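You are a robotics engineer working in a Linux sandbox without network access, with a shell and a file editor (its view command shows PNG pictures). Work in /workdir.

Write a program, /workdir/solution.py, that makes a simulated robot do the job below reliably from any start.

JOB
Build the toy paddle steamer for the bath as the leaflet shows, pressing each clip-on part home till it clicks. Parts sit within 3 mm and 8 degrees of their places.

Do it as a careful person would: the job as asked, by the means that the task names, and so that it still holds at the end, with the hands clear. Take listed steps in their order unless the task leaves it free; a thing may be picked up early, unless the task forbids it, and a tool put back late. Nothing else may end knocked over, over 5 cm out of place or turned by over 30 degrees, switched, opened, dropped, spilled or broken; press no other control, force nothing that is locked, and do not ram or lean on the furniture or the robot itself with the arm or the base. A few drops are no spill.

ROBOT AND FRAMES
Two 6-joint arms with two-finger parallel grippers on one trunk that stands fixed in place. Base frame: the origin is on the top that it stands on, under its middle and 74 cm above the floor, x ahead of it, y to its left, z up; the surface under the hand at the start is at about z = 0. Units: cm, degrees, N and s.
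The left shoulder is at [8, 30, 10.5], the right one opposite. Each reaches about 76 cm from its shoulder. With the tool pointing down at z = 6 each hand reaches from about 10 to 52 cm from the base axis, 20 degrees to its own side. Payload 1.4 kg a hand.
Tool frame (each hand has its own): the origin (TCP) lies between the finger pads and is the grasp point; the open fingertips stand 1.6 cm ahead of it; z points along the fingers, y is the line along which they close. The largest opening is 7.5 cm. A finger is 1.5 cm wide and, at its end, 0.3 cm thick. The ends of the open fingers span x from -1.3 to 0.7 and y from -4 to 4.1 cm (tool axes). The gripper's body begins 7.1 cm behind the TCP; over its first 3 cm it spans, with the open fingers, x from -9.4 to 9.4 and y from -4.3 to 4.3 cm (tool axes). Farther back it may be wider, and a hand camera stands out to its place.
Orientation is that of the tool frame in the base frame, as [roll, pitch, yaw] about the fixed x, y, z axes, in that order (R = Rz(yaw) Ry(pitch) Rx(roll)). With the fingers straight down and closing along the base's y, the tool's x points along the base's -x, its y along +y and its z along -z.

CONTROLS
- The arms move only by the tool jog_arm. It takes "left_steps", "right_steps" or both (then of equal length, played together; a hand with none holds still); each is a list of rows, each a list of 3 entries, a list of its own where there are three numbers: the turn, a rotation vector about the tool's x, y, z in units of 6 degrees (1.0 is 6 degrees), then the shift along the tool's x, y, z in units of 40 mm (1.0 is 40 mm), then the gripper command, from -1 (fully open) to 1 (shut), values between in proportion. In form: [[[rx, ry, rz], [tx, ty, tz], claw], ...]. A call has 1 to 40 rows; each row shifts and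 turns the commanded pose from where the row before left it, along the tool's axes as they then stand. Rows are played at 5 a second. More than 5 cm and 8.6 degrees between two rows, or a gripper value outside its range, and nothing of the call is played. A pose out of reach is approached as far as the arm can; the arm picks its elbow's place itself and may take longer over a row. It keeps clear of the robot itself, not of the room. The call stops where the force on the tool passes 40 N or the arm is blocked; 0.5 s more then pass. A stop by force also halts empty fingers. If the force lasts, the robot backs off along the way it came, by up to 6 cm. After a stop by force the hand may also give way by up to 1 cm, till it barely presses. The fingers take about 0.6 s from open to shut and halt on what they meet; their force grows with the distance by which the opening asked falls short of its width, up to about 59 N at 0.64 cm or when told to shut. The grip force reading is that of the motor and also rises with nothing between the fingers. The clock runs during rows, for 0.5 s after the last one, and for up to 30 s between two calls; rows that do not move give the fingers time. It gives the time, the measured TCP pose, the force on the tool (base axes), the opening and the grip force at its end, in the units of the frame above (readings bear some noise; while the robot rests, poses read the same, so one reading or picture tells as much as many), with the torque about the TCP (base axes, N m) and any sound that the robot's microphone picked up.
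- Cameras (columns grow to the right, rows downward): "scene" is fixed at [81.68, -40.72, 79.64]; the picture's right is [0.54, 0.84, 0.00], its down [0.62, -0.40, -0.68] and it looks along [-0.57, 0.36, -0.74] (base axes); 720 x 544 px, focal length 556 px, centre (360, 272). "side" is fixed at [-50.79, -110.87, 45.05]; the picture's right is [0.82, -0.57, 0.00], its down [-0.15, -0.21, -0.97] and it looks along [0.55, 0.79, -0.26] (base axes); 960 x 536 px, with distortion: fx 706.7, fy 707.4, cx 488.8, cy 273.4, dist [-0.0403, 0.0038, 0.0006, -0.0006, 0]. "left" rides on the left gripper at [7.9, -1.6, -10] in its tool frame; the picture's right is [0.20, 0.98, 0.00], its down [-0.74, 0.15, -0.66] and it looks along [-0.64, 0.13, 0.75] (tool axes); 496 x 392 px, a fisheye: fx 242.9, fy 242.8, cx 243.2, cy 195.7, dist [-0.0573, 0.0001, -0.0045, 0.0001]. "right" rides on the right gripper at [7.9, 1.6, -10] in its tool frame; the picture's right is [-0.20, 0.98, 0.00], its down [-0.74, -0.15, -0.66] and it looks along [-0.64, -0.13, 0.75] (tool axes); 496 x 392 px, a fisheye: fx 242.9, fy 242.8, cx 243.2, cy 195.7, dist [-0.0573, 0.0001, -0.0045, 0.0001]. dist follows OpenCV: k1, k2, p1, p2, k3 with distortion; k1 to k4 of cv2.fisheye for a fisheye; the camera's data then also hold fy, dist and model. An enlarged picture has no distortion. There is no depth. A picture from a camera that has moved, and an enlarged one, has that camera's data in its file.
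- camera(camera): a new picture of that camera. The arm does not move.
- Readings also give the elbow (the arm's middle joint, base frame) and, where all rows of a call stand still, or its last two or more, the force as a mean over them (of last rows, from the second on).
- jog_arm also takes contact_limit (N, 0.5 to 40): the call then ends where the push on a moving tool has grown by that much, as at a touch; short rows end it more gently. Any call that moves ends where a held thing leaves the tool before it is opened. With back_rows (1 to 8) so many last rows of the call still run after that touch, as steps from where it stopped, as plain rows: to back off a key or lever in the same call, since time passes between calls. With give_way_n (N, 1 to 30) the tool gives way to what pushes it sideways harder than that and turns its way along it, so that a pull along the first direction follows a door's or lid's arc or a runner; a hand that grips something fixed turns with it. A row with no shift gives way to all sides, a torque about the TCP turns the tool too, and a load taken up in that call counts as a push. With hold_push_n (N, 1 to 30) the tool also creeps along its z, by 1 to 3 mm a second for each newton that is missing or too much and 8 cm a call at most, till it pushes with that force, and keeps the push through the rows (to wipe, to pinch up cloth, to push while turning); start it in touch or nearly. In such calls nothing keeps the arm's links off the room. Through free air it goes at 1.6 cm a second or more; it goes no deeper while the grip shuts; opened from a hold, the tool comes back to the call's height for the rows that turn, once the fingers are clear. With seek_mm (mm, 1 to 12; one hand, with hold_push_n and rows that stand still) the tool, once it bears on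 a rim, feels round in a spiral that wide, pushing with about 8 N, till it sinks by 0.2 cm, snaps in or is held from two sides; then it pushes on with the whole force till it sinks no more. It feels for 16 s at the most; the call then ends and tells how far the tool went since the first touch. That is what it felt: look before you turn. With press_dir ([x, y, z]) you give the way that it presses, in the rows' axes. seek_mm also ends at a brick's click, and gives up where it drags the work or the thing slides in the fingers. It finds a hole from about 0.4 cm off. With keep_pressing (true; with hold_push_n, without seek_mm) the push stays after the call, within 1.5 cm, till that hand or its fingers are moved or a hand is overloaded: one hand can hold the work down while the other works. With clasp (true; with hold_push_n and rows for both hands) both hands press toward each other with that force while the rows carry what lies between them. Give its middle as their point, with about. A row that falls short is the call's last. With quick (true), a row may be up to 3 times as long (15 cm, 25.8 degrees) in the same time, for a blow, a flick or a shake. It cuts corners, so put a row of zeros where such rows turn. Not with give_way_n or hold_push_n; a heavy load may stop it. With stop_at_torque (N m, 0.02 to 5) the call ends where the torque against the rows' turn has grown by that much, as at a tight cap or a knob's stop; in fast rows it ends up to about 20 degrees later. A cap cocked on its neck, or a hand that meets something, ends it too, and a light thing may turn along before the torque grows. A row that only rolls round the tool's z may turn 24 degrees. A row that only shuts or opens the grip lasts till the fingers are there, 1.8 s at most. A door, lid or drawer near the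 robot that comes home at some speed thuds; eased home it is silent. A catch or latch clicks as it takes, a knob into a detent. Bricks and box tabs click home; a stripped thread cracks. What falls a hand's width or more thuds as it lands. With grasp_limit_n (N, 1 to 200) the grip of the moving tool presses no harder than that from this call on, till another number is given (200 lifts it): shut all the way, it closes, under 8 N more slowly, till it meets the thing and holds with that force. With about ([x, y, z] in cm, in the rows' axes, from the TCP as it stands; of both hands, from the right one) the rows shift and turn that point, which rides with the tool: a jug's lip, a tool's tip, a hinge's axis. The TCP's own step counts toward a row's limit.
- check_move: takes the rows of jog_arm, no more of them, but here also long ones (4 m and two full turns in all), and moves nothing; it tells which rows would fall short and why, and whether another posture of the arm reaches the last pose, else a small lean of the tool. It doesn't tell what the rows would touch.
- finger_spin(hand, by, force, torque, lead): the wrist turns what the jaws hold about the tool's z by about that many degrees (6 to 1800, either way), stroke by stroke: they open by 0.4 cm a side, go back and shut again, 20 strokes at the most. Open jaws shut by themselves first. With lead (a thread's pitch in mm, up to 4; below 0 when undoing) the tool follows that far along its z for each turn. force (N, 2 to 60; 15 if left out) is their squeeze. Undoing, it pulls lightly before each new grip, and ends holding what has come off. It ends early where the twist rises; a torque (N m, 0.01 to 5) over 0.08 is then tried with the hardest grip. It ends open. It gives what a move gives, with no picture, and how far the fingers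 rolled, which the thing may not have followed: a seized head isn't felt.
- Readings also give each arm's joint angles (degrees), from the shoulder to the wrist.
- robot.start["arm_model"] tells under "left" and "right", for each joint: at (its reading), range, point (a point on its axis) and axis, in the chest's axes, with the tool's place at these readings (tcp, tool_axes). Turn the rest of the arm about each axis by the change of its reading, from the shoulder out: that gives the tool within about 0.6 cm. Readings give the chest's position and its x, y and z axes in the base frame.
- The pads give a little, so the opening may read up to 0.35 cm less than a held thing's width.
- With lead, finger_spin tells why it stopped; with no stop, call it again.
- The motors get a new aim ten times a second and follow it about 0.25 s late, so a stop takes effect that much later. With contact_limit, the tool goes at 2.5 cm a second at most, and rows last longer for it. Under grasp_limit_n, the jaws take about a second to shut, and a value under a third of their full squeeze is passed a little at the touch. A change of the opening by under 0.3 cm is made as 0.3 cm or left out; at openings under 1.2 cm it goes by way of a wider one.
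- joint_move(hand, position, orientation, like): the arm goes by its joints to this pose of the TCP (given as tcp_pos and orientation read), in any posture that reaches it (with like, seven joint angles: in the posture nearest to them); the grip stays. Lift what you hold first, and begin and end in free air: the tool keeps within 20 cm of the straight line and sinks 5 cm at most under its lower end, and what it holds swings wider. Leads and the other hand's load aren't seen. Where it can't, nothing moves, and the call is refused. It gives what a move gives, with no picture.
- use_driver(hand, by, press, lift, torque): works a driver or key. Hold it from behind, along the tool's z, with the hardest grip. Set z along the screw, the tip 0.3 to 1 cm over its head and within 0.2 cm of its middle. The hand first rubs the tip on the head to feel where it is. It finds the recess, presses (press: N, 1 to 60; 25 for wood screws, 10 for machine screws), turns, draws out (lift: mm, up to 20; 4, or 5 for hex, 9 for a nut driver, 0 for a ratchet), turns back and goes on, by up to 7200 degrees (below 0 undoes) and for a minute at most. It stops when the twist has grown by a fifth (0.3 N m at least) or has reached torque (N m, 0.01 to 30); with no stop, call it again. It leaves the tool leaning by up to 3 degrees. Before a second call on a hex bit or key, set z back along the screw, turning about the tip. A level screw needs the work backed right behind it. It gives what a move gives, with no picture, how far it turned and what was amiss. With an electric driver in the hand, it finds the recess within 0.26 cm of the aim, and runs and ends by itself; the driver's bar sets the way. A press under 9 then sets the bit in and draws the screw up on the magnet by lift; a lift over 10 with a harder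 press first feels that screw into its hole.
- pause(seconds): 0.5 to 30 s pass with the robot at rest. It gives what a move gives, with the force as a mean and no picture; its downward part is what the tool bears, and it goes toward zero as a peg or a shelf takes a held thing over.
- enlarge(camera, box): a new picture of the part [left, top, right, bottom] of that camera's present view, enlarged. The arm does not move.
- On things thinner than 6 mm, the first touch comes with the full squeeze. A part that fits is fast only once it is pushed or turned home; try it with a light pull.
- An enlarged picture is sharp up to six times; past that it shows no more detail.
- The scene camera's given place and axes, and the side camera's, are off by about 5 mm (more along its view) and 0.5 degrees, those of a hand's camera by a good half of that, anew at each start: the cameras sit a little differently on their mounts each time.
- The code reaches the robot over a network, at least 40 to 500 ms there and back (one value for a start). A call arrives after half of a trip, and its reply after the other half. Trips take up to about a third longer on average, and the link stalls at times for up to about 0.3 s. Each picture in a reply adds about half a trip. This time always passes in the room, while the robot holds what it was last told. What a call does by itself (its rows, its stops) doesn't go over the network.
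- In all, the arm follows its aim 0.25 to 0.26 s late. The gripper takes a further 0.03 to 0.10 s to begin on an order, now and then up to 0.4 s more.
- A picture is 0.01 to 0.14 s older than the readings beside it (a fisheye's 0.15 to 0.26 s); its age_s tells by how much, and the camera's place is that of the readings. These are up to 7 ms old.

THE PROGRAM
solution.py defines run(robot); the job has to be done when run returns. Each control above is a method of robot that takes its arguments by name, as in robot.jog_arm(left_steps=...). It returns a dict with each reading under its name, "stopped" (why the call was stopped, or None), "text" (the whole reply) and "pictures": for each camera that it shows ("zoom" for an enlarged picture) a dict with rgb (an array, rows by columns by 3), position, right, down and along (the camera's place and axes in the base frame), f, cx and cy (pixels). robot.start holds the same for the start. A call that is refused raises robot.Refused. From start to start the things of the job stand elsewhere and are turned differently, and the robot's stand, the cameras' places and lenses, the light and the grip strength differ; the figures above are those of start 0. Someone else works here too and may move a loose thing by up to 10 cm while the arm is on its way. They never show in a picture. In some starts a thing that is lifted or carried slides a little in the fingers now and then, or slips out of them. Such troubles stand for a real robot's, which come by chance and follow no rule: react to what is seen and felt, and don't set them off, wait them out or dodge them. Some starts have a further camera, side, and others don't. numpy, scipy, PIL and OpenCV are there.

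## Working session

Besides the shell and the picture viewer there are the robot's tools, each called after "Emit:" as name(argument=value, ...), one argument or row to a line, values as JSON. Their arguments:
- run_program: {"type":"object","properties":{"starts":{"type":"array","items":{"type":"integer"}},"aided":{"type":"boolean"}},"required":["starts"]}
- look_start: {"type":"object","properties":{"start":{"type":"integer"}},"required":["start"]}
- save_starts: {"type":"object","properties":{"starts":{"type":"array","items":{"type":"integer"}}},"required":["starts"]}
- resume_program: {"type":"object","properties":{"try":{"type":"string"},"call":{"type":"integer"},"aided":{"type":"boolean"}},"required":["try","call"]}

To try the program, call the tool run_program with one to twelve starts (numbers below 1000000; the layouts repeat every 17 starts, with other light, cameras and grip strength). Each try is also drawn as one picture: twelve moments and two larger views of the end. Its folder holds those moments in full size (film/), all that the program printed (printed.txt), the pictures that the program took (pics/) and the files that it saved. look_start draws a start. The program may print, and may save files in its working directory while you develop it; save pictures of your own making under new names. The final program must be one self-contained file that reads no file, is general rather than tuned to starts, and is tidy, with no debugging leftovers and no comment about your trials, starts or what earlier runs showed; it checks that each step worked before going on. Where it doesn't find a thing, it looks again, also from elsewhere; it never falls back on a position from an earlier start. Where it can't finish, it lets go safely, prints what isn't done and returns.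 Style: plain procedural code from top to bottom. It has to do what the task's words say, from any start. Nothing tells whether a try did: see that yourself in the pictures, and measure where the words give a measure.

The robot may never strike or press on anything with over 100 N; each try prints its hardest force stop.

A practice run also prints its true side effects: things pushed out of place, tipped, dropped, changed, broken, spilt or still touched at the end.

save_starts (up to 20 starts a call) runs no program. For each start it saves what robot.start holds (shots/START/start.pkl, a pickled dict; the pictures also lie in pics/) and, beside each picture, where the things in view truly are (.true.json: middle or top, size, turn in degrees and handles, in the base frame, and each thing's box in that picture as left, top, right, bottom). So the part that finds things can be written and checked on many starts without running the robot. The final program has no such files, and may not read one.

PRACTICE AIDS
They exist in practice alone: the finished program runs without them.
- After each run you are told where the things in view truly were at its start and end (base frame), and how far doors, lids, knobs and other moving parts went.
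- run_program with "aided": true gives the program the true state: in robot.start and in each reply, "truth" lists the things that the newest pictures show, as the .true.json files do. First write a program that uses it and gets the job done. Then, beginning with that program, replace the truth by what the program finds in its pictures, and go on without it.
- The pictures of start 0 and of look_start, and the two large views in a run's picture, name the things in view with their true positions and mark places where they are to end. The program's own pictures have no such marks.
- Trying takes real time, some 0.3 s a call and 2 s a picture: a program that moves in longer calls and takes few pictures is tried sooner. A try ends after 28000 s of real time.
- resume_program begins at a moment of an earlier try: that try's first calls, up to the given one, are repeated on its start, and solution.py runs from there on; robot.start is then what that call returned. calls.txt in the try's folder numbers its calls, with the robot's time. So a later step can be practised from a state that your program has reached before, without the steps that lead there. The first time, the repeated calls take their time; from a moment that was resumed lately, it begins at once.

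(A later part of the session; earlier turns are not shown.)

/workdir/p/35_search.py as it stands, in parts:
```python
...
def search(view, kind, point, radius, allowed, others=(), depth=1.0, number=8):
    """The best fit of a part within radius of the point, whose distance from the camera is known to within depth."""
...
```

View /workdir/runs/035_start396/film.png

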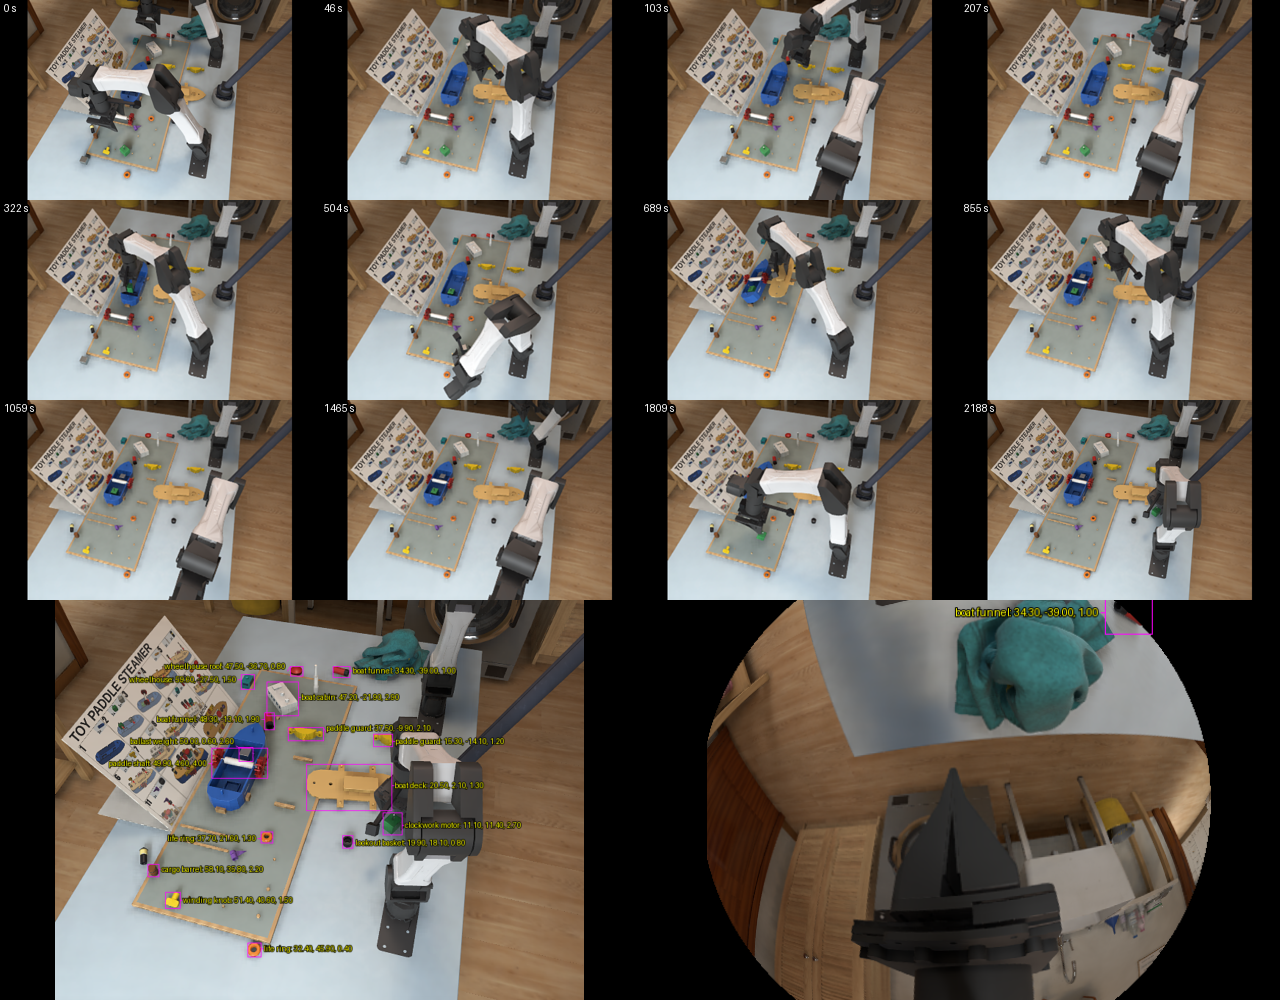

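```bash
cd /workdir && cat p/50_look.py p/45_room.py
```

```text
# ---------------------------------------------------------------- looking, and learning where the hands truly are

PICTURE_AGE = 0.3


def jaws(arm):
    """The shapes and poses of the two fingers, the palm and what the hand holds."""
    T = tool(arm)
    held = [(SHAPES[arm["held"]["kind"]], T @ arm["held"]["grip"])] if arm["held"] else []
    return [(finger, T @ shift(0, side * arm["gap"] / 2, 0)) for side, finger in FINGERS.items()] + [(PALM, T)] + held


def bodies(world, without=None):
    """The shapes and poses of the parts whose places are known."""
    return [(SHAPES[part["kind"]], part["T"]) for part in world["parts"]
            if part["T"] is not None and part is not without]


def hiding(world, arm, landmarks):
    """All that may hide the landmarks."""
    return jaws(arm) + [body for body in bodies(world) if not any(body[1] is T for _, T in landmarks)]


def camera(arm):
    return tool(arm) @ mount(arm)


def hand_view(arm, point, radius):
    """An enlarged picture of the hand's camera that shows radius cm round the point."""
    lens, X = arm["lens"], apply(inv(camera(arm)), point)
    size, off = np.array(lens["rgb"].shape[1::-1]), np.arctan2(norm(X[:2]), X[2])
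    half = np.clip(lens["f"] * np.arctan(radius / norm(X)), 41, size.min() / 2 - 10)
    middle = [lens["cx"], lens["cy"]] + lens["f"] * off * (1 + lens["dist"][0] * off ** 2) * unit(X[:2])
    middle = np.clip(middle, half + 1, size - half - 1)
    time.sleep(PICTURE_AGE * arm.pop("moved", False))
    reply = arm["robot"].enlarge(camera=arm["hand"], box=[int(v) for v in np.r_[middle - half, middle + half]])
    DEV["rgb"] = reply["pictures"]["zoom"]["rgb"]  #DEV
    return make_view(reply["pictures"]["zoom"], camera(arm))


def find_mount(arm):
    """Fits the open fingers to the picture. Gives the fit's support, and how far the camera is off its given place."""
    view, T = hand_view(arm, apply(tool(arm), [-1, 0, -1]), 8), tool(arm)
    pieces, palm = [(finger, inv(T) @ M) for finger, M in jaws(arm)[:2]], jaws(arm)[2:]
    starts = [shift(*deeper * unit(T[:3, 3] - view["T"][:3, 3])) @ T for deeper in np.linspace(-1.6, 1.6, 9)]
    starts += [shift(*slide(view, [(finger, S @ M) for finger, M in pieces], palm, 0.9)) @ S for S in starts]
    best = max((fit(view, pieces, S, spread(0.001, 0.4), 0.15, palm, np.zeros(3), T, rounds=4) for S in starts),
               key=lambda result: result["support"])
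    note("mount", arm["hand"], best["support"], (inv(T) @ best["T"])[:3, 3])  #DEV
    show("mount", view, [(f, best["T"] @ M) for f, M in pieces])  #DEV
    return best["support"], -(inv(T) @ best["T"])[:3, 3]


def camera_shift(arm, errors, reference, local):
    """How the camera that these errors give lies off a reference pose, and how that changes with each error."""
    def off(e):
        return difference(frames_of(arm, errors=e)[6] @ mount(arm, e), reference, local)

    here = off(errors)
    return here, np.array([off(errors + 1e-5 * step) - here for step in np.eye(24)]).T / 1e-5


def locate(world, arm, view, landmarks, point, starts=(HERE,)):
    """Corrects the arm's errors and the view's pose by fitting landmarks near the point. Tells whether they fitted."""
    before, local = arm["errors"], apply(inv(view["T"]), point)
    floor = np.linalg.inv(spread(0.04, 0.015))
    H = camera_shift(arm, before, view["T"], local)[1]
    expected = H @ arm["doubt"] @ H.T + floor
    prior, reach = np.linalg.inv(expected), min(2 * np.sqrt(np.trace(expected[3:, 3:])), 1.2)
    others, result = hiding(world, arm, landmarks), dict(support=-1)
    keep("locate", view, others, marks=[([k for k in SHAPES if SHAPES[k] is s][0], T) for s, T in landmarks], point=point, prior=prior, reach=reach) if DEV.get("keep_locate") else 0  #DEV
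    for wide in (reach, 0.5 * reach, 2 * reach):
        for start in starts if result["support"] < 0.68 else ():
            T = fit(view, landmarks, start, prior, wide, others, point, HERE, 400, 2 + (wide > 0.4))["T"]
            result = max(result, fit(view, landmarks, T, prior, 0.1, others, point, HERE, 700, 1),
                         key=lambda r: r["support"])
    d = difference(result["T"], HERE, point)
    note("locate", arm["hand"], "reach %.2f support %.2f n %d" % (reach, result["support"], result["points"]),  #DEV
         np.degrees(d[:3]), d[3:], "chi %.1f" % (d @ prior @ d))  #DEV
    show("locate", view, [(s, result["T"] @ T) for s, T in landmarks], others)  #DEV
    if result["support"] < 0.48 or result["points"] < 60 or d @ prior @ d > (80 if arm["located"] else 40):
        return False
    view["T"] = inv(result["T"]) @ view["T"]
    for _ in range(3):
        off, H = camera_shift(arm, arm["errors"], view["T"], local)
        expected = H @ arm["doubt"] @ H.T + floor
        gain = arm["doubt"] @ H.T @ np.linalg.inv(expected)
        arm["errors"] = before + gain @ (H @ (arm["errors"] - before) - off)
    learnt = expected - np.linalg.inv(np.linalg.inv(expected) + result["data"])
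    arm["doubt"] = arm["doubt"] - gain @ learnt @ gain.T
    return True


def at_height(view, uv, z):
    """The points at this height that the pixels show."""
    ray = rays(view, uv) @ view["T"][:3, :3].T
    return view["T"][:3, 3] + ray * (z - view["T"][2, 3]) / np.minimum(ray[..., 2:], -1e-3)


def gaze(arm, point, distance, lean, sway=0, roll=0, aside=0):
    """The posture at which the camera looks at the point from this far, or by some degrees past the fingers."""
    outward = np.degrees(np.arctan2(*(point - arm["shoulder"][:3, 3])[1::-1]))
    R = rz(outward) @ ry(90 - lean) @ rz(sway) @ rx(roll) @ TOOL[:3, :3]
    return posture(arm, pose(R, point - R @ apply(mount(arm), rx(aside) @ [0, 0, distance])))


def all_pixels(view):
    return np.moveaxis(np.indices(view["size"][::-1])[::-1], 0, -1)


def shown(view, kind, T, others):
    """The share of a part that is in the picture and not hidden by the others."""
    X = apply(inv(view["T"]) @ T, skin(kind)[:100])
    return (in_picture(view, pixels(view, X)) & (cast(view, others, pixels(view, X))[0] > X[:, 2])).mean()


def spot_hull(arm):
    """Looks for the hull from where the hand is. Gives the view and the hull's pose in it, if it is found."""
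    view = hand_view(arm, apply(camera(arm), [0, 0, 30]), 40)
    X = at_height(view, all_pixels(view), 3)
    blue = likeness(view["image"], "blue") * (np.abs(X[..., :2] - (40, 0)) < (22, 45)).all(-1)
    point = X[np.unravel_index(cv2.GaussianBlur(blue, (0, 0), 20).argmax(), blue.shape)]
    view = hand_view(arm, point, 22)
    result = search(view, "hull", point, 9, lambda R: R[:, 2, 2] > 0.94, jaws(arm), depth=4)
    note("hull", result["score"], result["support"])  #DEV
    show("hull", view, [(SHAPES["hull"], result["T"])], jaws(arm))  #DEV
    found = result["support"] > 0.62 and shown(view, "hull", result["T"], jaws(arm)) > 0.75
    return view, result["T"] if found else None


def boat_marks(world, without=None):
    """The boat as far as it is built, but for the paddle shaft, which may have turned."""
    return [(SHAPES[part["kind"]], part["T"]) for part in world["parts"]
            if part["seated"] and part is not without and part["kind"] != "shaft"]


def landmarks_of(world):
    """The board and the boat."""
    return boat_marks(world) + [(SHAPES["board"], world["boat"])]


def first_bearings(world, arm):
    """Takes the hand's bearings from the hull, wherever that is seen. Tells whether it was.

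    What the left hand sees settles where the boat is taken to be.
    """
    view, T = spot_hull(arm)
    if T is None:
        return False
    if arm["hand"] == "left":
        world["boat"] = pose(turn_between(T[:3, 2], UP) @ T[:3, :3], np.r_[T[:2, 3], BOARD_TOP])
        world["parts"] = [dict(kind="hull", T=world["boat"].copy(), seated=True)]
        world["ground"] = fixed_heights(world)
    eye, thought, seen = view["T"][:3, 3], world["boat"][:3, 3], T[:3, 3]
    swung = nudge(HERE, np.r_[rotvec(turn_between(unit(thought - eye), unit(seen - eye))), 0, 0, 0], eye)
    starts = T @ inv(world["boat"]), swung, shift(*seen - apply(swung, thought)) @ swung, shift(*seen - thought)
    return locate(world, arm, view, landmarks_of(world), thought, starts)


def more_bearings(world, arm):
    """Learns the arm's errors by looking at the boat in several postures. Tells whether they agree."""
    middle, good, bad = apply(world["boat"], [0, 0, 2]), 0, 0
    for looks in ((33, 14, 0, 0), (30, 16, 20, 60), (30, 18, -20, -60), (32, 24, 0, 0),
                  (32, 14, -20, 25), (32, 14, 20, -25)):
        q = gaze(arm, middle, *looks)
        if good < 4 and bad < good + 2 and travel(world, arm, q):
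            fitted = locate(world, arm, hand_view(arm, middle, 18), landmarks_of(world), middle)
            good, bad = good + fitted, bad + (not fitted)
    note("errors", np.degrees(arm["errors"][:9]), arm["errors"][9:12], np.degrees(arm["errors"][18:21]), arm["errors"][21:])  #DEV
    return good > max(bad, 1)


def calibrate(world, arm):
    """Learns where the arm's camera sits, where the boat is, and the arm's errors. Tells whether that worked."""
    mounts = [(0.4, np.zeros(3))]
    postures = [own_side(arm, [-base, -20, 5, pitch, 0, roll]) for base, pitch, roll in
                ((35, 65, 0), (50, 65, 0), (22, 70, 0), (35, 75, 35), (45, 55, -30), (60, 75, 0), (10, 75, 0))]
    for q in postures:
        if max(support for support, _ in mounts) < 0.6:
            jog(arm, [q], WIDEST)
            mounts.append(find_mount(arm))
    for q in postures:
        if not arm["located"]:
            arm.update(errors=np.r_[np.zeros(21), max(mounts, key=lambda found: found[0])[1]],
                       doubt=np.diag(DOUBT ** 2))
            jog(arm, [q], WIDEST)
            arm["located"] = first_bearings(world, arm) and more_bearings(world, arm)
    return arm["located"]
# ---------------------------------------------------------------- keeping clear of things

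CELL = 0.2
RINGS = np.array([0, 1, 2, 3, 5, 7, 9, 11, 14, 17, 20, 25, 32])
CORNER, CELLS = np.array([-30.0, -85.0]), (525, 850)


@cache
def skin(kind):
    """Points close together all over a shape, but for the board's great flat faces."""
    shape, chance = SHAPES[kind], np.random.default_rng(0)
    faces = np.repeat(shape["F"], np.ceil(shape["area"] * (shape["area"] < 300) / 0.007).astype(int), 0)
    points = (shape["V"][faces] * chance.dirichlet([1, 1, 1], len(faces))[:, :, None]).sum(1)
    return chance.permutation(np.vstack([points, shape["V"]]))


def cells(corner, shape, points):
    ij = np.clip(((points[..., :2] - corner) / CELL).astype(int), 0, np.array(shape[:2]) - 1)
    return ij[..., 0], ij[..., 1]


def pile(corner, heights, points):
    np.maximum.at(heights, cells(corner, heights.shape, points), points[:, 2].astype(np.float32))


def make_field(corner, heights):
    """For each cell of a height map, the greatest heights within rings of growing size."""
    layers = [heights]
    for k in range(1, RINGS[-1] + 1):
        heights = cv2.dilate(heights, cv2.getStructuringElement(cv2.MORPH_CROSS if k % 2 else cv2.MORPH_RECT, (3, 3)))
        if k in RINGS:
            layers.append(heights)
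    return dict(corner=corner, layers=np.stack(layers, -1))


def clearance(field, centres, radii):
    """The least gap between each set of balls and the things of the field."""
    layers = field["layers"]
    above = centres[..., 2:].astype(np.float32) - layers[cells(field["corner"], layers.shape, centres)]
    across = (np.r_[0, RINGS[:-1] + 0.5] * CELL).astype(np.float32)
    distance = np.sqrt((np.maximum(above, 0) ** 2 + across ** 2).min(-1)) + np.minimum(above[..., 0], 0)
    return (np.minimum(distance, RINGS[-1] * CELL) - radii).min(-1)


def fixed_heights(world):
    """The height map of the table with the board, the leaflet's stand and the robot's own feet."""
    boat, xy = world["boat"], CORNER + CELL * (np.moveaxis(np.indices(CELLS), 0, -1) + 0.5)
    x, y = np.moveaxis((xy - boat[:2, 3]) @ boat[:2, :2], -1, 0)
    low, high = SHAPES["board"]["V"].min(0), SHAPES["board"]["V"].max(0)
    heights = np.where((x > low[0]) & (x < high[0]) & (y > low[1]) & (y < high[1]), BOARD_TOP, 0).astype(np.float32)
    pile(CORNER, heights, apply(boat, skin("board")))
    leaflet = (np.abs(x + 0.5) < 22) & (y > 11.1)
    heights[leaflet] = np.minimum(1.75 * (y[leaflet] - 11), 28)
    left, right = (frames_of(arm)[0, :2, 3] for arm in world["arms"].values())
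    across = unit(left - right)
    xy = (xy - (left + right) / 2) @ np.array([(across[1], -across[0]), across]).T + (6, 0)
    for side in SIDE.values():
        heights[(np.abs(xy - (6, 30 * side)) < (4.2, 10.2)).all(-1)] = 2
        heights[norm(xy - (6, 30 * side)) < 6.5] = 14
    heights[norm(xy) < 6.5] = 5
    heights[(np.abs(xy + (10, 0)) < (13.5, 3.5)).all(-1)] = 99
    return heights


def room(world, without=None, step=None):
    """The field of all that stands on the table, but for one part; with a step, as it will be when that is due."""
    heights = world["ground"].copy()
    earlier = LEAFLET[:LEAFLET.index(step)] if step else []
    for kind, T in ([(s["kind"], seat_of(world, s)) for s in earlier]
                    + [(part["kind"], part["T"]) for part in world["parts"] if part is not without]):
        if T is not None:
            pile(CORNER, heights, apply(T, skin(kind)))
    return make_field(CORNER, heights)


def own_field(kind, T, floor):
    """The field of one part alone, on a floor of this height."""
    reach = SHAPES[kind]["radius"] + 7
    corner = apply(T, SHAPES[kind]["middle"])[:2] - reach
    heights = np.full((int(2 * reach / CELL),) * 2, floor, np.float32)
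    pile(corner, heights, apply(T, skin(kind)))
    return make_field(corner, heights)


def hand_balls():
    """Balls that fill the hand, fingertips first: x, y, z, radius and the share of the opening that they move by."""
    balls = []
    for below in (0.12, 0.45, 0.85, 1.35, 2.0, 2.8, 3.7, 4.8, 6.0, 7.2):
        z = FINGER[0, 0] - below
        back, front, inner, outer = (np.interp(-z, -FINGER[:, 0], column) for column in FINGER[:, 1:].T)
        r = (outer - inner) / 2
        for x in np.linspace(back + r, front - r, int(np.clip((front - back) / (4 * r) + 1.5, 4, 5))):
            balls += [(x, side * (inner + r), z, r, side / 2) for side in (1, -1)]
    balls += [(-8.9, side * 1.3, -6.6, 1.2, side / 2) for side in (1, -1)]
    balls += [(x, y, -7.7, 1.8, 0) for x in (-8.3, -5.5, -2.7, 0.1) for y in (-3, -1, 1, 3)]
    balls += [(-4.4, 0, z, 3.6, 0) for z in (-11, -14.5)]
    balls += [(x, y, z, r, 0) for x, z, r in ((8.8, -11.2, 2.1), (5.5, -12.5, 1.2), (2, -12.5, 1.2))
              for y in (-1.5, 1.5)]
    return np.array(balls)


HAND = hand_balls()


def hand_clearance(field, T, opening, balls=HAND):
    """The clearance of the hand at each of the poses T."""
    if len(T) > 1000:
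        halves = zip(np.array_split(T, 2), np.array_split(np.broadcast_to(opening, len(T)), 2))
        return np.concatenate([hand_clearance(field, *half, balls) for half in halves])
    local = balls[:, :3] + np.multiply.outer(np.multiply.outer(opening, balls[:, 4]), [0, 1, 0])
    return clearance(field, local @ np.swapaxes(T[:, :3, :3], 1, 2) + T[:, None, :3, 3], balls[:, 3])


def arm_clearance(field, frames):
    """The clearance of the forearm and wrist from the field, and of the hand from its own upper arm."""
    shoulder, elbow, wrist, hand = (frames[:, j, None, :3, 3] for j in (1, 2, 3, 4))
    balls = np.concatenate([elbow + np.linspace(0, 1, 5)[:, None] * (wrist - elbow), hand], 1)
    T = frames[:, 6]
    ends = np.array([(9, 0, -11), (0, 0, 0), (-8, 0, -7)]) @ np.swapaxes(T[:, :3, :3], 1, 2) + T[:, None, :3, 3]
    share = np.clip(((ends - shoulder) * (elbow - shoulder)).sum(-1, keepdims=True) / norm(LINKS[2]) ** 2, 0, 1)
    return np.minimum(clearance(field, balls, 4.8), norm(ends - shoulder - share * (elbow - shoulder)).min(1) - 7)


def clearance_at(arm, field, q, opening):
    """The clearance of the arm and of what it holds, at each of the postures q."""
    frames = frames_of(arm, q)
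    T = frames[:, 6]
    gap = np.minimum(hand_clearance(field, T, opening), arm_clearance(field, frames))
    if arm["held"]:
        kind = arm["held"]["kind"]
        points = apply(arm["held"]["grip"], skin(kind)[:int(80 * SHAPES[kind]["radius"])])
        gap = np.minimum(gap, clearance(field, points @ np.swapaxes(T[:, :3, :3], 1, 2) + T[:, None, :3, 3], 0.1))
    return gap


def raised(arm, q, height):
    """A posture near q with the tool higher by about this much; the tool leans outward where it has to."""
    for lean in (0, 1, 2, 3):
        T = shift(0, 0, height) @ tool(arm, q)
        T[:3, :3] = rot(-np.radians(lean * height) * frames_of(arm, q)[1, :3, 1]) @ T[:3, :3]
        if leeway(arm, posture(arm, T)) > 0:
            return posture(arm, T)
    return q - [0, 1.3 * height, 0, 0, 0, 0]


def exits(arm, q):
    """Ways from a posture into the open: upward, or back along the fingers first."""
    back = posture(arm, tool(arm, q) @ shift(0, 0, -5))
    return ([[raised(arm, q, h) for h in heights] for heights in ((2,), (5,), (3, 10), (5, 16))]
            + [[back, raised(arm, back, h)] for h in (3, 10) if leeway(arm, back) > 0])


def clear_way(field, arm, goal, high):
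    """The shortest of some ways to a posture that keeps well clear of everything, else the roomiest.

    There is none if the hand would meet something toward the way's end.
    """
    start, tried = arm["aim"], []
    ends = chain(np.array([start, goal]))[:, 6, :3, 3]
    room_at_ends = clearance_at(arm, field, np.array([start, goal]), arm["gap"])
    ways = [] if high else [[goal]] + [out + back[::-1] + [goal] for out in exits(arm, start)
                                       for back in exits(arm, goal)]
    ways.sort(key=lambda way: norm(np.diff([start] + way, axis=0)).sum())
    ways += [[raised(arm, start, h), np.r_[start[0], bent, 0, start[5]], np.r_[goal[0], bent, 0, goal[5]],
              raised(arm, goal, h), goal] for bent in ((-15, 15, 45), (0, -10, 45)) for h in (5, 12)]
    for way in ways:
        q = np.vstack([between(a, b, 0.6, 2) for a, b in zip([start] + way, way)])
        away, gaps = norm(chain(q)[:, 6, None, :3, 3] - ends), clearance_at(arm, field, q, arm["gap"])
        needed = np.minimum(1.2 if arm["located"] else 1.5, (room_at_ends - 0.3 + 0.25 * away).min(1))
        tried.append(((gaps - needed).min(), (gaps[away[:, 1] < away[:, 0]] < -0.15).any(), way))
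        if tried[-1][0] >= -0.01:
            break
    _, barred, way = max(tried, key=lambda t: t[0])
    note("travel", arm["hand"], goal, len(tried), "short %.2f" % max(t[0] for t in tried), "BARRED" * int(barred))  #DEV
    return [] if barred else way


def travel(world, arm, goal, opening=None):
    """Takes the arm to a posture, if need be by a high way, and sets the fingers there. Tells whether it got there."""
    for high in (False, True) if leeway(arm, goal) > -1 else ():
        if arm["adrift"]:
            steady(arm)
        way = clear_way(room(world, arm["held"]), arm, goal, high)
        if not way:
            return False
        if jog(arm, np.repeat(way, 2, 0), rest=0):
            return opening is None or abs(min(opening, WIDEST) - arm["opening"]) < 0.1 or jog(arm, [], opening, rest=2)
        note("TRAVEL CUT SHORT", arm["q"], goal)  #DEV
        jog(arm, [raised(arm, arm["aim"], 3)], rest=2)
        if arm["held"] and dropped(arm):
            return False
    return False


def allowed(arm, goal):
    """Asks the robot whether the arm may come down to a pose of the tool without meeting the robot itself."""
    q = posture(arm, goal)
    path = [arm["aim"], *between(arm["aim"], raised(arm, q, 12), 10, 25), raised(arm, q, 6), raised(arm, q, 3), q]
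    try:
        text = arm["robot"].check_move(**{arm["hand"] + "_steps": rows_for(path, arm["opening"])})["text"]
    except arm["robot"].Refused:
        return True
    note("   allowed?", text)  #DEV
    return f" {len(path) - 1} (row" not in text
```

```bash
cd /workdir && ls runs/035_start396/film runs/035_start396/d | sed -n 1,20p; ls runs/035_start396/d | awk -F_ '$1>=150 && $1<=215' | tr '\n' ' '; python - <<'E'
import cv2,glob,numpy as np
fs=sorted(glob.glob('runs/035_start396/film/*'))
print([(f,cv2.imread(f).shape) for f in fs])
E
```

```text
runs/035_start396/d:
001_mount.jpg
002_hull.jpg
003_locate.jpg
004_locate.jpg
005_locate.jpg
006_locate.jpg
007_locate.jpg
008_locate.jpg
009_deck_0.75.jpg
010_funnel_0.43.jpg
011_shaft_0.68.jpg
012_guard_0.78.jpg
013_guard_0.71.jpg
014_motor_0.70.jpg
015_funnel_0.66.jpg
016_wheelhouse_0.43.jpg
017_ring_0.71.jpg
018_knob_0.64.jpg
019_flag_0.82.jpg
150_locate.jpg 151_refit_ballast.jpg 152_refit_ballast.jpg 153_locate.jpg 154_refit_ballast.jpg 155_refit_ballast.jpg 156_locate.jpg 157_refit_ballast.jpg 158_refit_ballast.jpg 159_refit_ballast.jpg 160_locate.jpg 161_refit_ballast.jpg 162_locate.jpg 163_locate.jpg 164_refit_ballast.jpg 165_loaded.jpg 166_refit_ballast.jpg 167_loaded.jpg 168_locate.jpg 169_refit_ballast.jpg 170_locate.jpg 171_refit_flag.jpg 172_refit_shaft.jpg 173_refit_shaft.jpg 174_refit_shaft.jpg 175_locate.jpg 176_refit_shaft.jpg 177_locate.jpg 178_locate.jpg 179_refit_shaft.jpg 180_loaded.jpg 181_refit_shaft.jpg 182_loaded.jpg 183_locate.jpg 184_refit_shaft.jpg 185_locate.jpg 186_refit_guard.jpg 187_refit_guard.jpg 188_refit_basket.jpg 189_refit_deck.jpg 190_refit_deck.jpg 191_refit_deck.jpg 192_locate.jpg 193_loaded.jpg 194_refit_deck.jpg 195_locate.jpg 196_loaded.jpg 197_locate.jpg 198_refit_guard.jpg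 199_refit_guard.jpg 200_refit_basket.jpg 201_refit_deck.jpg 202_refit_deck.jpg 203_locate.jpg 204_locate.jpg 205_refit_motor.jpg 206_locate.jpg 207_locate.jpg 208_refit_motor.jpg 209_locate.jpg 210_locate.jpg 211_refit_ballast.jpg 212_locate.jpg 213_locate.jpg 214_refit_shaft.jpg 215_locate.jpg [('runs/035_start396/film/00_0s.png', (400, 640, 3)), ('runs/035_start396/film/01_46s.png', (400, 640, 3)), ('runs/035_start396/film/02_103s.png', (400, 640, 3)), ('runs/035_start396/film/03_207s.png', (400, 640, 3)), ('runs/035_start396/film/04_322s.png', (400, 640, 3)), ('runs/035_start396/film/05_504s.png', (400, 640, 3)), ('runs/035_start396/film/06_689s.png', (400, 640, 3)), ('runs/035_start396/film/07_855s.png', (400, 640, 3)), ('runs/035_start396/film/08_1059s.png', (400, 640, 3)), ('runs/035_start396/film/09_1465s.png', (400, 640, 3)), ('runs/035_start396/film/10_1809s.png', (400, 640, 3)), ('runs/035_start396/film/11_2188s.png', (400, 640, 3))]
```

```bash
cd /workdir && cat p/70_seat.py
```

```text
# ---------------------------------------------------------------- putting a part on the boat

# The parts that clip on: the height of their tops, and the opening of the fingertips that press on them.
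CLIPS = dict(mast=(9.19, 0), lantern=(3.9, 0), knob=(2.8, 0), cabin=(2.98, 0), guard=(2.98, 0), wheelhouse=(2.99, 0),
             funnel=(4.6, 1.45), roof=(1.5, 0), flag=(2.0, 0))
TIP = np.array([-0.05, 0, FINGER[0, 0]])

# The most that the wrist is asked to bear, in N cm, and how far the arm bends unread, in cm for each N.
WRIST_TORQUE, FLEX = 300, 0.021


def base_of(world, step):
    """The seated part that takes the step's part."""
    seat = seat_of(world, step)[:3, 3]
    return min((part for part in world["parts"] if part["seated"] and part["kind"] == step["onto"]),
               key=lambda part: norm(part["T"][:3, 3] - seat))


def seek(arm, mm):
    """Lets the tool feel round for the hole on whose rim it bears."""
    down = (inv(chain(arm["q"])[6]) @ chain(posture(arm, shift(0, 0, -0.3) @ tool(arm)))[6])[:3, 3]
    before = tool(arm)  #DEV
    jog(arm, [], rest=3, hold_push_n=9, seek_mm=mm, press_dir=unit(down).tolist())
    note("   SEEK", mm, (tool(arm) - before)[:3, 3], arm["force"], "tool z", tool(arm)[:3, 2])  #DEV
    arm.update(aim=arm["q"] + arm["lag"], adrift=True)


def next_aim(misses, sight):
    """The offset from a seat that is likeliest to go in, after these offsets didn't. Depth is seen least well."""
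    grid = np.stack(np.meshgrid(*[np.linspace(-0.5, 0.5, 41)] * 2), -1).reshape(-1, 2)
    odds = np.exp(-0.5 * (norm(grid) / 0.13) ** 2 + 0.5 * (grid @ sight[:2] / 0.14) ** 2)
    for miss in misses:
        odds *= 1 - 0.7 * np.exp(-0.5 * (norm(grid - miss) / 0.1) ** 2)
    return grid[odds.argmax()]


def line_up(world, arm, step, end, aim):
    """Hovers the held part over the pose end, offset by aim. Gives the pose under it, or nothing if that fails."""
    kind, entry, seen = step["kind"], step["entry"], shift(*aim) @ end
    point, reach = end[:3, 3] + entry * UP, 0 if kind in ROUND else 0.5 * SHAPES[kind]["radius"]
    for k in range(7):
        if not come_down(arm, holding(arm, seen, entry + HOVER + 0.3 * (k == 0))) or dropped(arm):
            return None
        move = look_at_boat(world, arm, base_of(world, step), point, max(8, SHAPES[kind]["radius"] + 4))
        if move is None:
            return None
        seen = shift(*aim) @ move @ end
        off = held_off(arm, seen)
        note("   align", np.degrees(off[:3]), off[3:] - (entry + HOVER) * UP, arm["force"], arm["lag"])  #DEV
        if norm(off[3:5]) + reach * abs(off[2]) < 0.07 + 0.015 * k and off[5] > entry - 0.1:
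            break
    return seen if norm(off[3:5]) < 0.5 else None


def press(world, arm, goal, point, forces, snaps):
    """Pushes on a point of the boat ever harder and then to and fro, till there is a snap. Tells whether there was one.

    The push aims inside the edge of the hull's bottom, so that it doesn't heel the boat over.
    """
    def height():
        return tool(arm)[2, 3] + FLEX * max(arm["force"][2], 0) - goal[2, 3]

    x, y, _ = apply(inv(world["boat"]), point)
    way, first = unit(apply(world["boat"], [x, np.clip(y, -3.8, 3.8), 0]) - point), height()
    pushes, low = [force * way for force in forces], first
    pushes += [pushes[-1] + 2 * rz(a)[0] for a in (0, 180, 90, 270) if forces[-1] > 12]
    for push in pushes:
        if world["snap"] > snaps or low < first - 0.8 or not bear(arm, shift(0, 0, low) @ goal, point, push):
            break
        low = min(low, height() + 0.1)
        note("      press", norm(push), (tool(arm) - goal)[:3, 3], arm["force"], "low %.2f" % (low - first))  #DEV
    bear(arm, shift(0, 0, min(low, height()) - 0.05) @ goal, cm=0.5)
    return world["snap"] > snaps


def press_held(world, arm, end, snaps):
    """Presses the held part down on its seat, as hard as it needs and the wrist allows. Tells whether it snapped."""
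    kind, point = arm["held"]["kind"], end[:3, 3]
    most = min(22 if kind in CLIPS else 10, WRIST_TORQUE / norm(jacobian(arm, point)[2, 3:]))
    return press(world, arm, holding(arm, end), point, np.linspace(most, 8, int(most / 4))[::-1], snaps)


def fit_on(world, move, end):
    """Feeds the held part onto its pin or into its socket, presses it down and lets go. Tells whether it went on.

    A part that is to be taken again is let go just above its seat, lest it clip on. After a miss, the height of the
    touch tells how far the camera misjudges the part; so does an end of the deck that has found its pin.
    """
    arm, part, step = move["arm"], move["part"], move["step"]
    entry, base, radius = step["entry"], base_of(world, step), max(8, SHAPES[part["kind"]]["radius"] + 4)
    lowest, within = -0.8 if move["last"] else 0.4, min(0.8 * entry, 0.4 + 0.3 * entry, 0.8)

    def off_seat():
        look_in_hand(world, arm)
        bend = look_at_boat(world, arm, base, end[:3, 3], radius, True)
        return np.full(6, 9.0) if bend is None else held_off(arm, bend @ end)

    def sunk(off, height):
        return (-0.7 < off[5] - bias[2] < height and norm(off[3:5] - bias[:2]) < 1 and norm(off[:2]) < np.radians(12)
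                and (part["kind"] in ROUND or abs(off[2]) < np.radians(4.5)))

    if not hover(world, arm, holding(arm, end), entry + HOVER + 1.0):
        return False
    look_at_boat(world, arm, base, end[:3, 3], 20)
    bias, misses, snaps = np.zeros(3), [], world["snap"]
    for k in range(6):
        if not still_held(world, arm):
            return False
        end, fits = suited(world, move, end)
        sight = unit(end[:3, 3] + entry * UP - camera(arm)[:3, 3])
        aim = bias + np.r_[next_aim([miss - bias[:2] for miss in misses], sight), 0]
        seen = line_up(world, arm, step, end, aim) if fits else None
        if seen is None:
            return False
        if entry < 1.5 or not feel_down(arm, holding(arm, seen), entry - 0.9):
            feel_down(arm, holding(arm, seen), lowest, 0.3 + 0.1 * (entry > 1.5))
        if dropped(arm):
            return False
        off = touch = off_seat()
        note("   touch", np.degrees(off[:3]), off[3:], "entry", entry, "aim", aim, arm["force"])  #DEV
        on_the_rim = world["snap"] == snaps and sunk(off, entry + 0.5) and not sunk(off, within)
        if on_the_rim and move["last"] and (k or entry > 1.5):
            seek(arm, min(3 + k, 8))
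            off = off_seat()
            note("   sought", np.degrees(off[:3]), off[3:], arm["force"])  #DEV
            seen[:2, 3] += held_off(arm, seen)[3:5]
        entered = sunk(off, within)
        if move["last"] and (entered or world["snap"] > snaps):
            part["fast"] = press_held(world, arm, seen, snaps)
            if dropped(arm):
                return False
            entered = part["fast"] or sunk(off_seat(), min(0.4, 0.22 + 0.2 * entry))
            note("   pressed", part["fast"], entered)  #DEV
        if entered:
            let_go(world, arm)
            part["T"] = end
            return True
        misses.append(touch[3:5])
        if part["kind"] == "deck" and sunk(off, 1.3):
            lower = min((off[3:] + np.cross(off[:3], x * end[:3, 0]) for x in (-10.9, 9.5)), key=lambda at: at[2])
            bias[:2], misses = 0.3 * bias[:2] + 0.7 * lower[:2], []
        elif abs(touch[5] - entry) < 0.4 and part["kind"] != "deck":
            bias += 0.6 * ((touch[5] - entry) * sight / min(sight[2], -0.6) - bias)
        note("MISS", part["kind"], k + 1, "bias", bias)  #DEV
        rise_by(arm, np.clip(entry + 1.0 - held_off(arm, end)[5], 1.0, entry + 1.5))
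    return False


def seen_on(world, arm, part, seat):
    """Tells whether the hand's camera shows the part on its seat, and gives the pose that fits best, if one does."""
    kind, shape, others = part["kind"], SHAPES[part["kind"]], jaws(arm) + bodies(world, part)
    point, axis = middle_of(kind, seat), seat[:3, 1 if kind == "shaft" else 2]
    sure = locate(world, arm, hand_view(arm, point, max(9, shape["radius"] + 4)), boat_marks(world, part), point)
    view = hand_view(arm, point, shape["radius"] + 1.5)
    keep("on_" + kind, view, others, kind=kind, expected=seat, tool=tool(arm))  #DEV
    free = refit(view, kind, seat, spread(4, 0.3), 0.4, others)
    prior = spread(1 + 14 * np.abs(axis), (0.02, 0.02, 0.1))
    near = max((fit(view, [(shape, HERE)], T, prior, 0.2, others, np.zeros(3), seat, 500)
                for T in [seat] + ([free["T"]] if free else [])), key=lambda r: r["support"])
    off = difference(nearest_twin(kind, near["T"], seat), seat, np.zeros(3))
    turn = np.degrees(norm(np.cross(off[:3], axis) if kind == "shaft" else off[:3]))
    colour = colour_match(view, shape, near["T"], others)[0]
    note("IS ON?", kind, "%.2f free %.2f colour %.2f" % (near["support"], free["support"] if free else 0, colour), np.degrees(off[:3]), off[3:], sure, part["fast"])  #DEV
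    plain = near["support"] > free["support"] - 0.12 if free else near["support"] + colour > 0.8
    return plain and norm(off[3:] / (0.3, 0.3, 0.4)) < (1 if sure else 1.5) and turn < 7, free and free["T"]


def is_on(world, arm, part, seat):
    """Tells whether the part is on its seat, by a second look if need be; if not, its pose is renewed or forgotten."""
    on, first = seen_on(world, arm, part, seat)
    if on or part["fast"]:
        return True
    arm = view_from_above(world, middle_of(part["kind"], seat), SHAPES[part["kind"]]["radius"])
    on, second = seen_on(world, arm, part, seat)
    if not on and (first is not None or second is not None):
        part.update(T=first if second is None else second, seated=False)
    elif not on:
        lose(part, seat)
    return on


def carry(world, move):
    """Makes one planned move of a part, which is marked as seated if that brought it home."""
    part, arm = move["part"], move["arm"]
    part["moves"] += 1
    if not take(world, move):
        return
    end, fits = suited(world, move, move["end"])
    if fits and not move["step"]:
        set_down(world, move, end)
    elif fits and fit_on(world, move, end):
        part["seated"] = is_on(world, arm, part, part["T"]) and move["last"]
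    if arm["held"]:
        put_back(world, move)
    if part["T"] is not None and not alike(part["kind"], part["T"], move["start"], 2, 20):
        part["failed"] = 0


def pointing(arm, point):
    """The turns of the tool in which an arm may point down at a place."""
    outward = np.degrees(np.arctan2(*(point - arm["shoulder"][:3, 3])[1::-1]))
    return [rz(outward) @ ry(90 - lean) @ rz(sway) @ rx(roll) @ TOOL[:3, :3]
            for lean in range(-24, 57, 4) for sway in (-10, 0, 10) for roll in range(-105, 106, 15)]


def pressing_poses(world, part, point, opening):
    """A few good poses of either hand for pressing on a point of a part with the fingertips, the best first."""
    field, options = room(world, part), []
    for arm in world["arms"].values():
        tools = np.array([pose(R, point - R @ TIP) for R in pointing(arm, point)])
        prices = (hand_prices(arm, field, tools, np.full(len(tools), opening), 2)
                  + 2 * seating_prices(arm, tools, point) + (3 + 20 * opening) * tools[:, 2, 1] ** 2)
        options += [(prices[k] + 0.1 * n, arm, tools[k]) for n, k in enumerate(np.argsort(prices)[:12:6])]
    return [option[1:] for option in sorted(options, key=lambda option: option[0]) if option[0] < np.inf]


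def press_home(world, part):
    """Presses on a seated part with the fingertips, in one way and another, till it snaps or is off its seat."""
    top, opening = CLIPS[part["kind"]]
    point = apply(part["T"], [1.2 * (part["kind"] == "cabin"), 0, top])
    for arm, goal in pressing_poses(world, part, point, opening)[:2]:
        note("press plan", part["kind"], arm["hand"], "tool z", goal[:3, 2], posture(arm, goal))  #DEV
        if not hover(world, arm, goal, 2.0, opening):
            continue
        seen, snaps, off = look_at_boat(world, arm, part, point, 20), world["snap"], np.inf
        for k in range(5):
            if off > 0.08 + 0.02 * k and seen is not None and come_down(arm, shift(0, 0, 0.7) @ seen @ goal):
                seen = look_at_boat(world, arm, part, point, 8)
                off = np.inf if seen is None else norm((tool(arm) - seen @ goal)[:2, 3])
                note("   align", off)  #DEV
        if off < 0.3:
            goal = shift(*apply(seen, point) - point) @ goal
            feel_down(arm, goal, -0.7)
            part["fast"] = press(world, arm, goal, apply(goal, TIP), (12, 16, 20, 24, 28, 31), snaps)
        rise_by(arm, 2.5)
        if not is_on(world, arm, part, part["T"]) or part["fast"]:
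            return
```

```bash
cd /workdir && python - <<'E'
import cv2,glob,numpy as np
a=[cv2.imread(f)[20:330,50:400] for f in ('runs/035_start396/film/05_504s.png','runs/035_start396/film/08_1059s.png')]
a=[cv2.resize(x,None,fx=2.1,fy=2.1,interpolation=cv2.INTER_CUBIC) for x in a]
top=np.hstack(a)
fs=[glob.glob('runs/035_start396/d/%d_*'%n)[0] for n in (192,195,203)]
b=np.hstack([cv2.resize(cv2.imread(f),(top.shape[1]//3,)*2) for f in fs])
cv2.imwrite('v/a.jpg',np.vstack([top[:,:b.shape[1]],b]))
E
ls runs/035_start396/pics | wc -l; ls runs/035_start396/pics | sed -n '500,510p'; grep -n "" runs/035_start396/calls.txt | sed -n '474,486p' | cut -c1-200
```

```text
1176
283_zoom.png
289_zoom.json
289_zoom.png
290_zoom.json
290_zoom.png
295_zoom.json
295_zoom.png
296_zoom.json
296_zoom.png
299_zoom.json
299_zoom.png
474:474 677.4 s jog_arm
475:475 678.8 s jog_arm
476:476 680.1 s jog_arm
477:477 680.7 s enlarge
478:478 684.4 s jog_arm
479:479 685.7 s jog_arm
480:480 688.1 s jog_arm
481:481 688.7 s enlarge
482:482 689.5 s enlarge
483:483 691.1 s jog_arm
484:484 693.8 s jog_arm
485:485 694.4 s enlarge
486:486 698.0 s jog_arm
```

View /workdir/v/a.jpg

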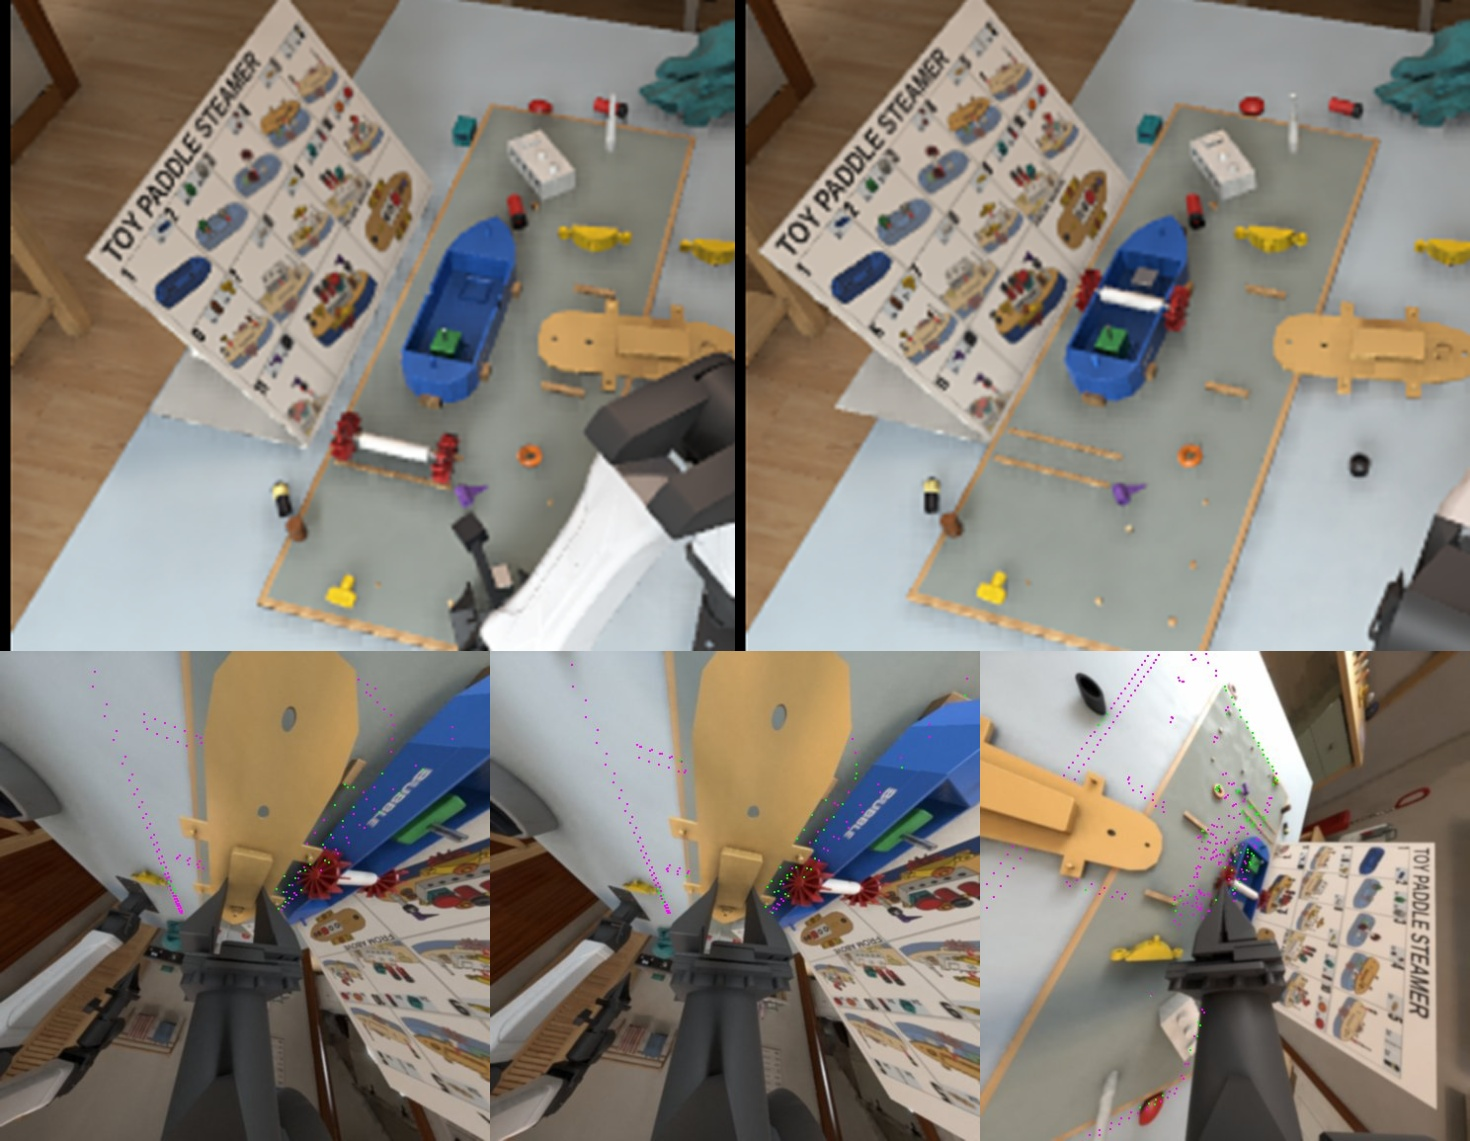

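```bash
cd /workdir && python - <<'E'
import re,glob,numpy as np
rows=[]
for f in sorted(glob.glob('runs/03[45]*/log.txt')):
    if '396' in f or '215' in f: continue
    prev=''
    for l in open(f):
        m=re.search(r'locate (\w+) reach ([\d.]+) support ([-\d.]+) n (\d+).*chi ([\d.]+)',l)
        if m:
            s,n,chi=float(m[3]),int(m[4]),float(m[5])
            rows.append((s,n,chi))
            if s<0.48 or n<60 or chi>80: print(f[5:18],l.split()[0],l.split()[1],s,n,chi)
r=np.array(rows);print(len(r),np.percentile(r[:,0],[0.1,1,5,50]),np.percentile(r[:,1],[0.1,1,5,50]))
E
```

```text
034_start103/ 355.6 #295 0.81 26 3.1
034_start123/ 482.2 #289 0.79 26 4.3
034_start160/ 456.8 #295 0.82 34 8.1
034_start179/ 326.5 #258 0.72 25 0.6
034_start197/ 698.8 #483 0.76 36 4.0
034_start234/ 464.9 #326 0.83 15 0.6
034_start270/ 386.4 #325 0.78 34 1.5
034_start288/ 545.9 #374 0.73 29 4.3
034_start301/ 629.7 #417 0.78 40 2.7
035_start340/ 523.0 #326 0.83 23 7.5
035_start377/ 387.7 #273 0.83 34 3.1
035_start436/ 1241.9 #778 0.79 55 8.7
035_start454/ 655.6 #541 0.58 43 2.6
035_start500/ 684.4 #500 0.8 35 4.3
035_start514/ 591.6 #414 0.86 54 8.6
4055 [0.56 0.62 0.68 0.78] [ 26.162 137.08  196.    374.   ]
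```

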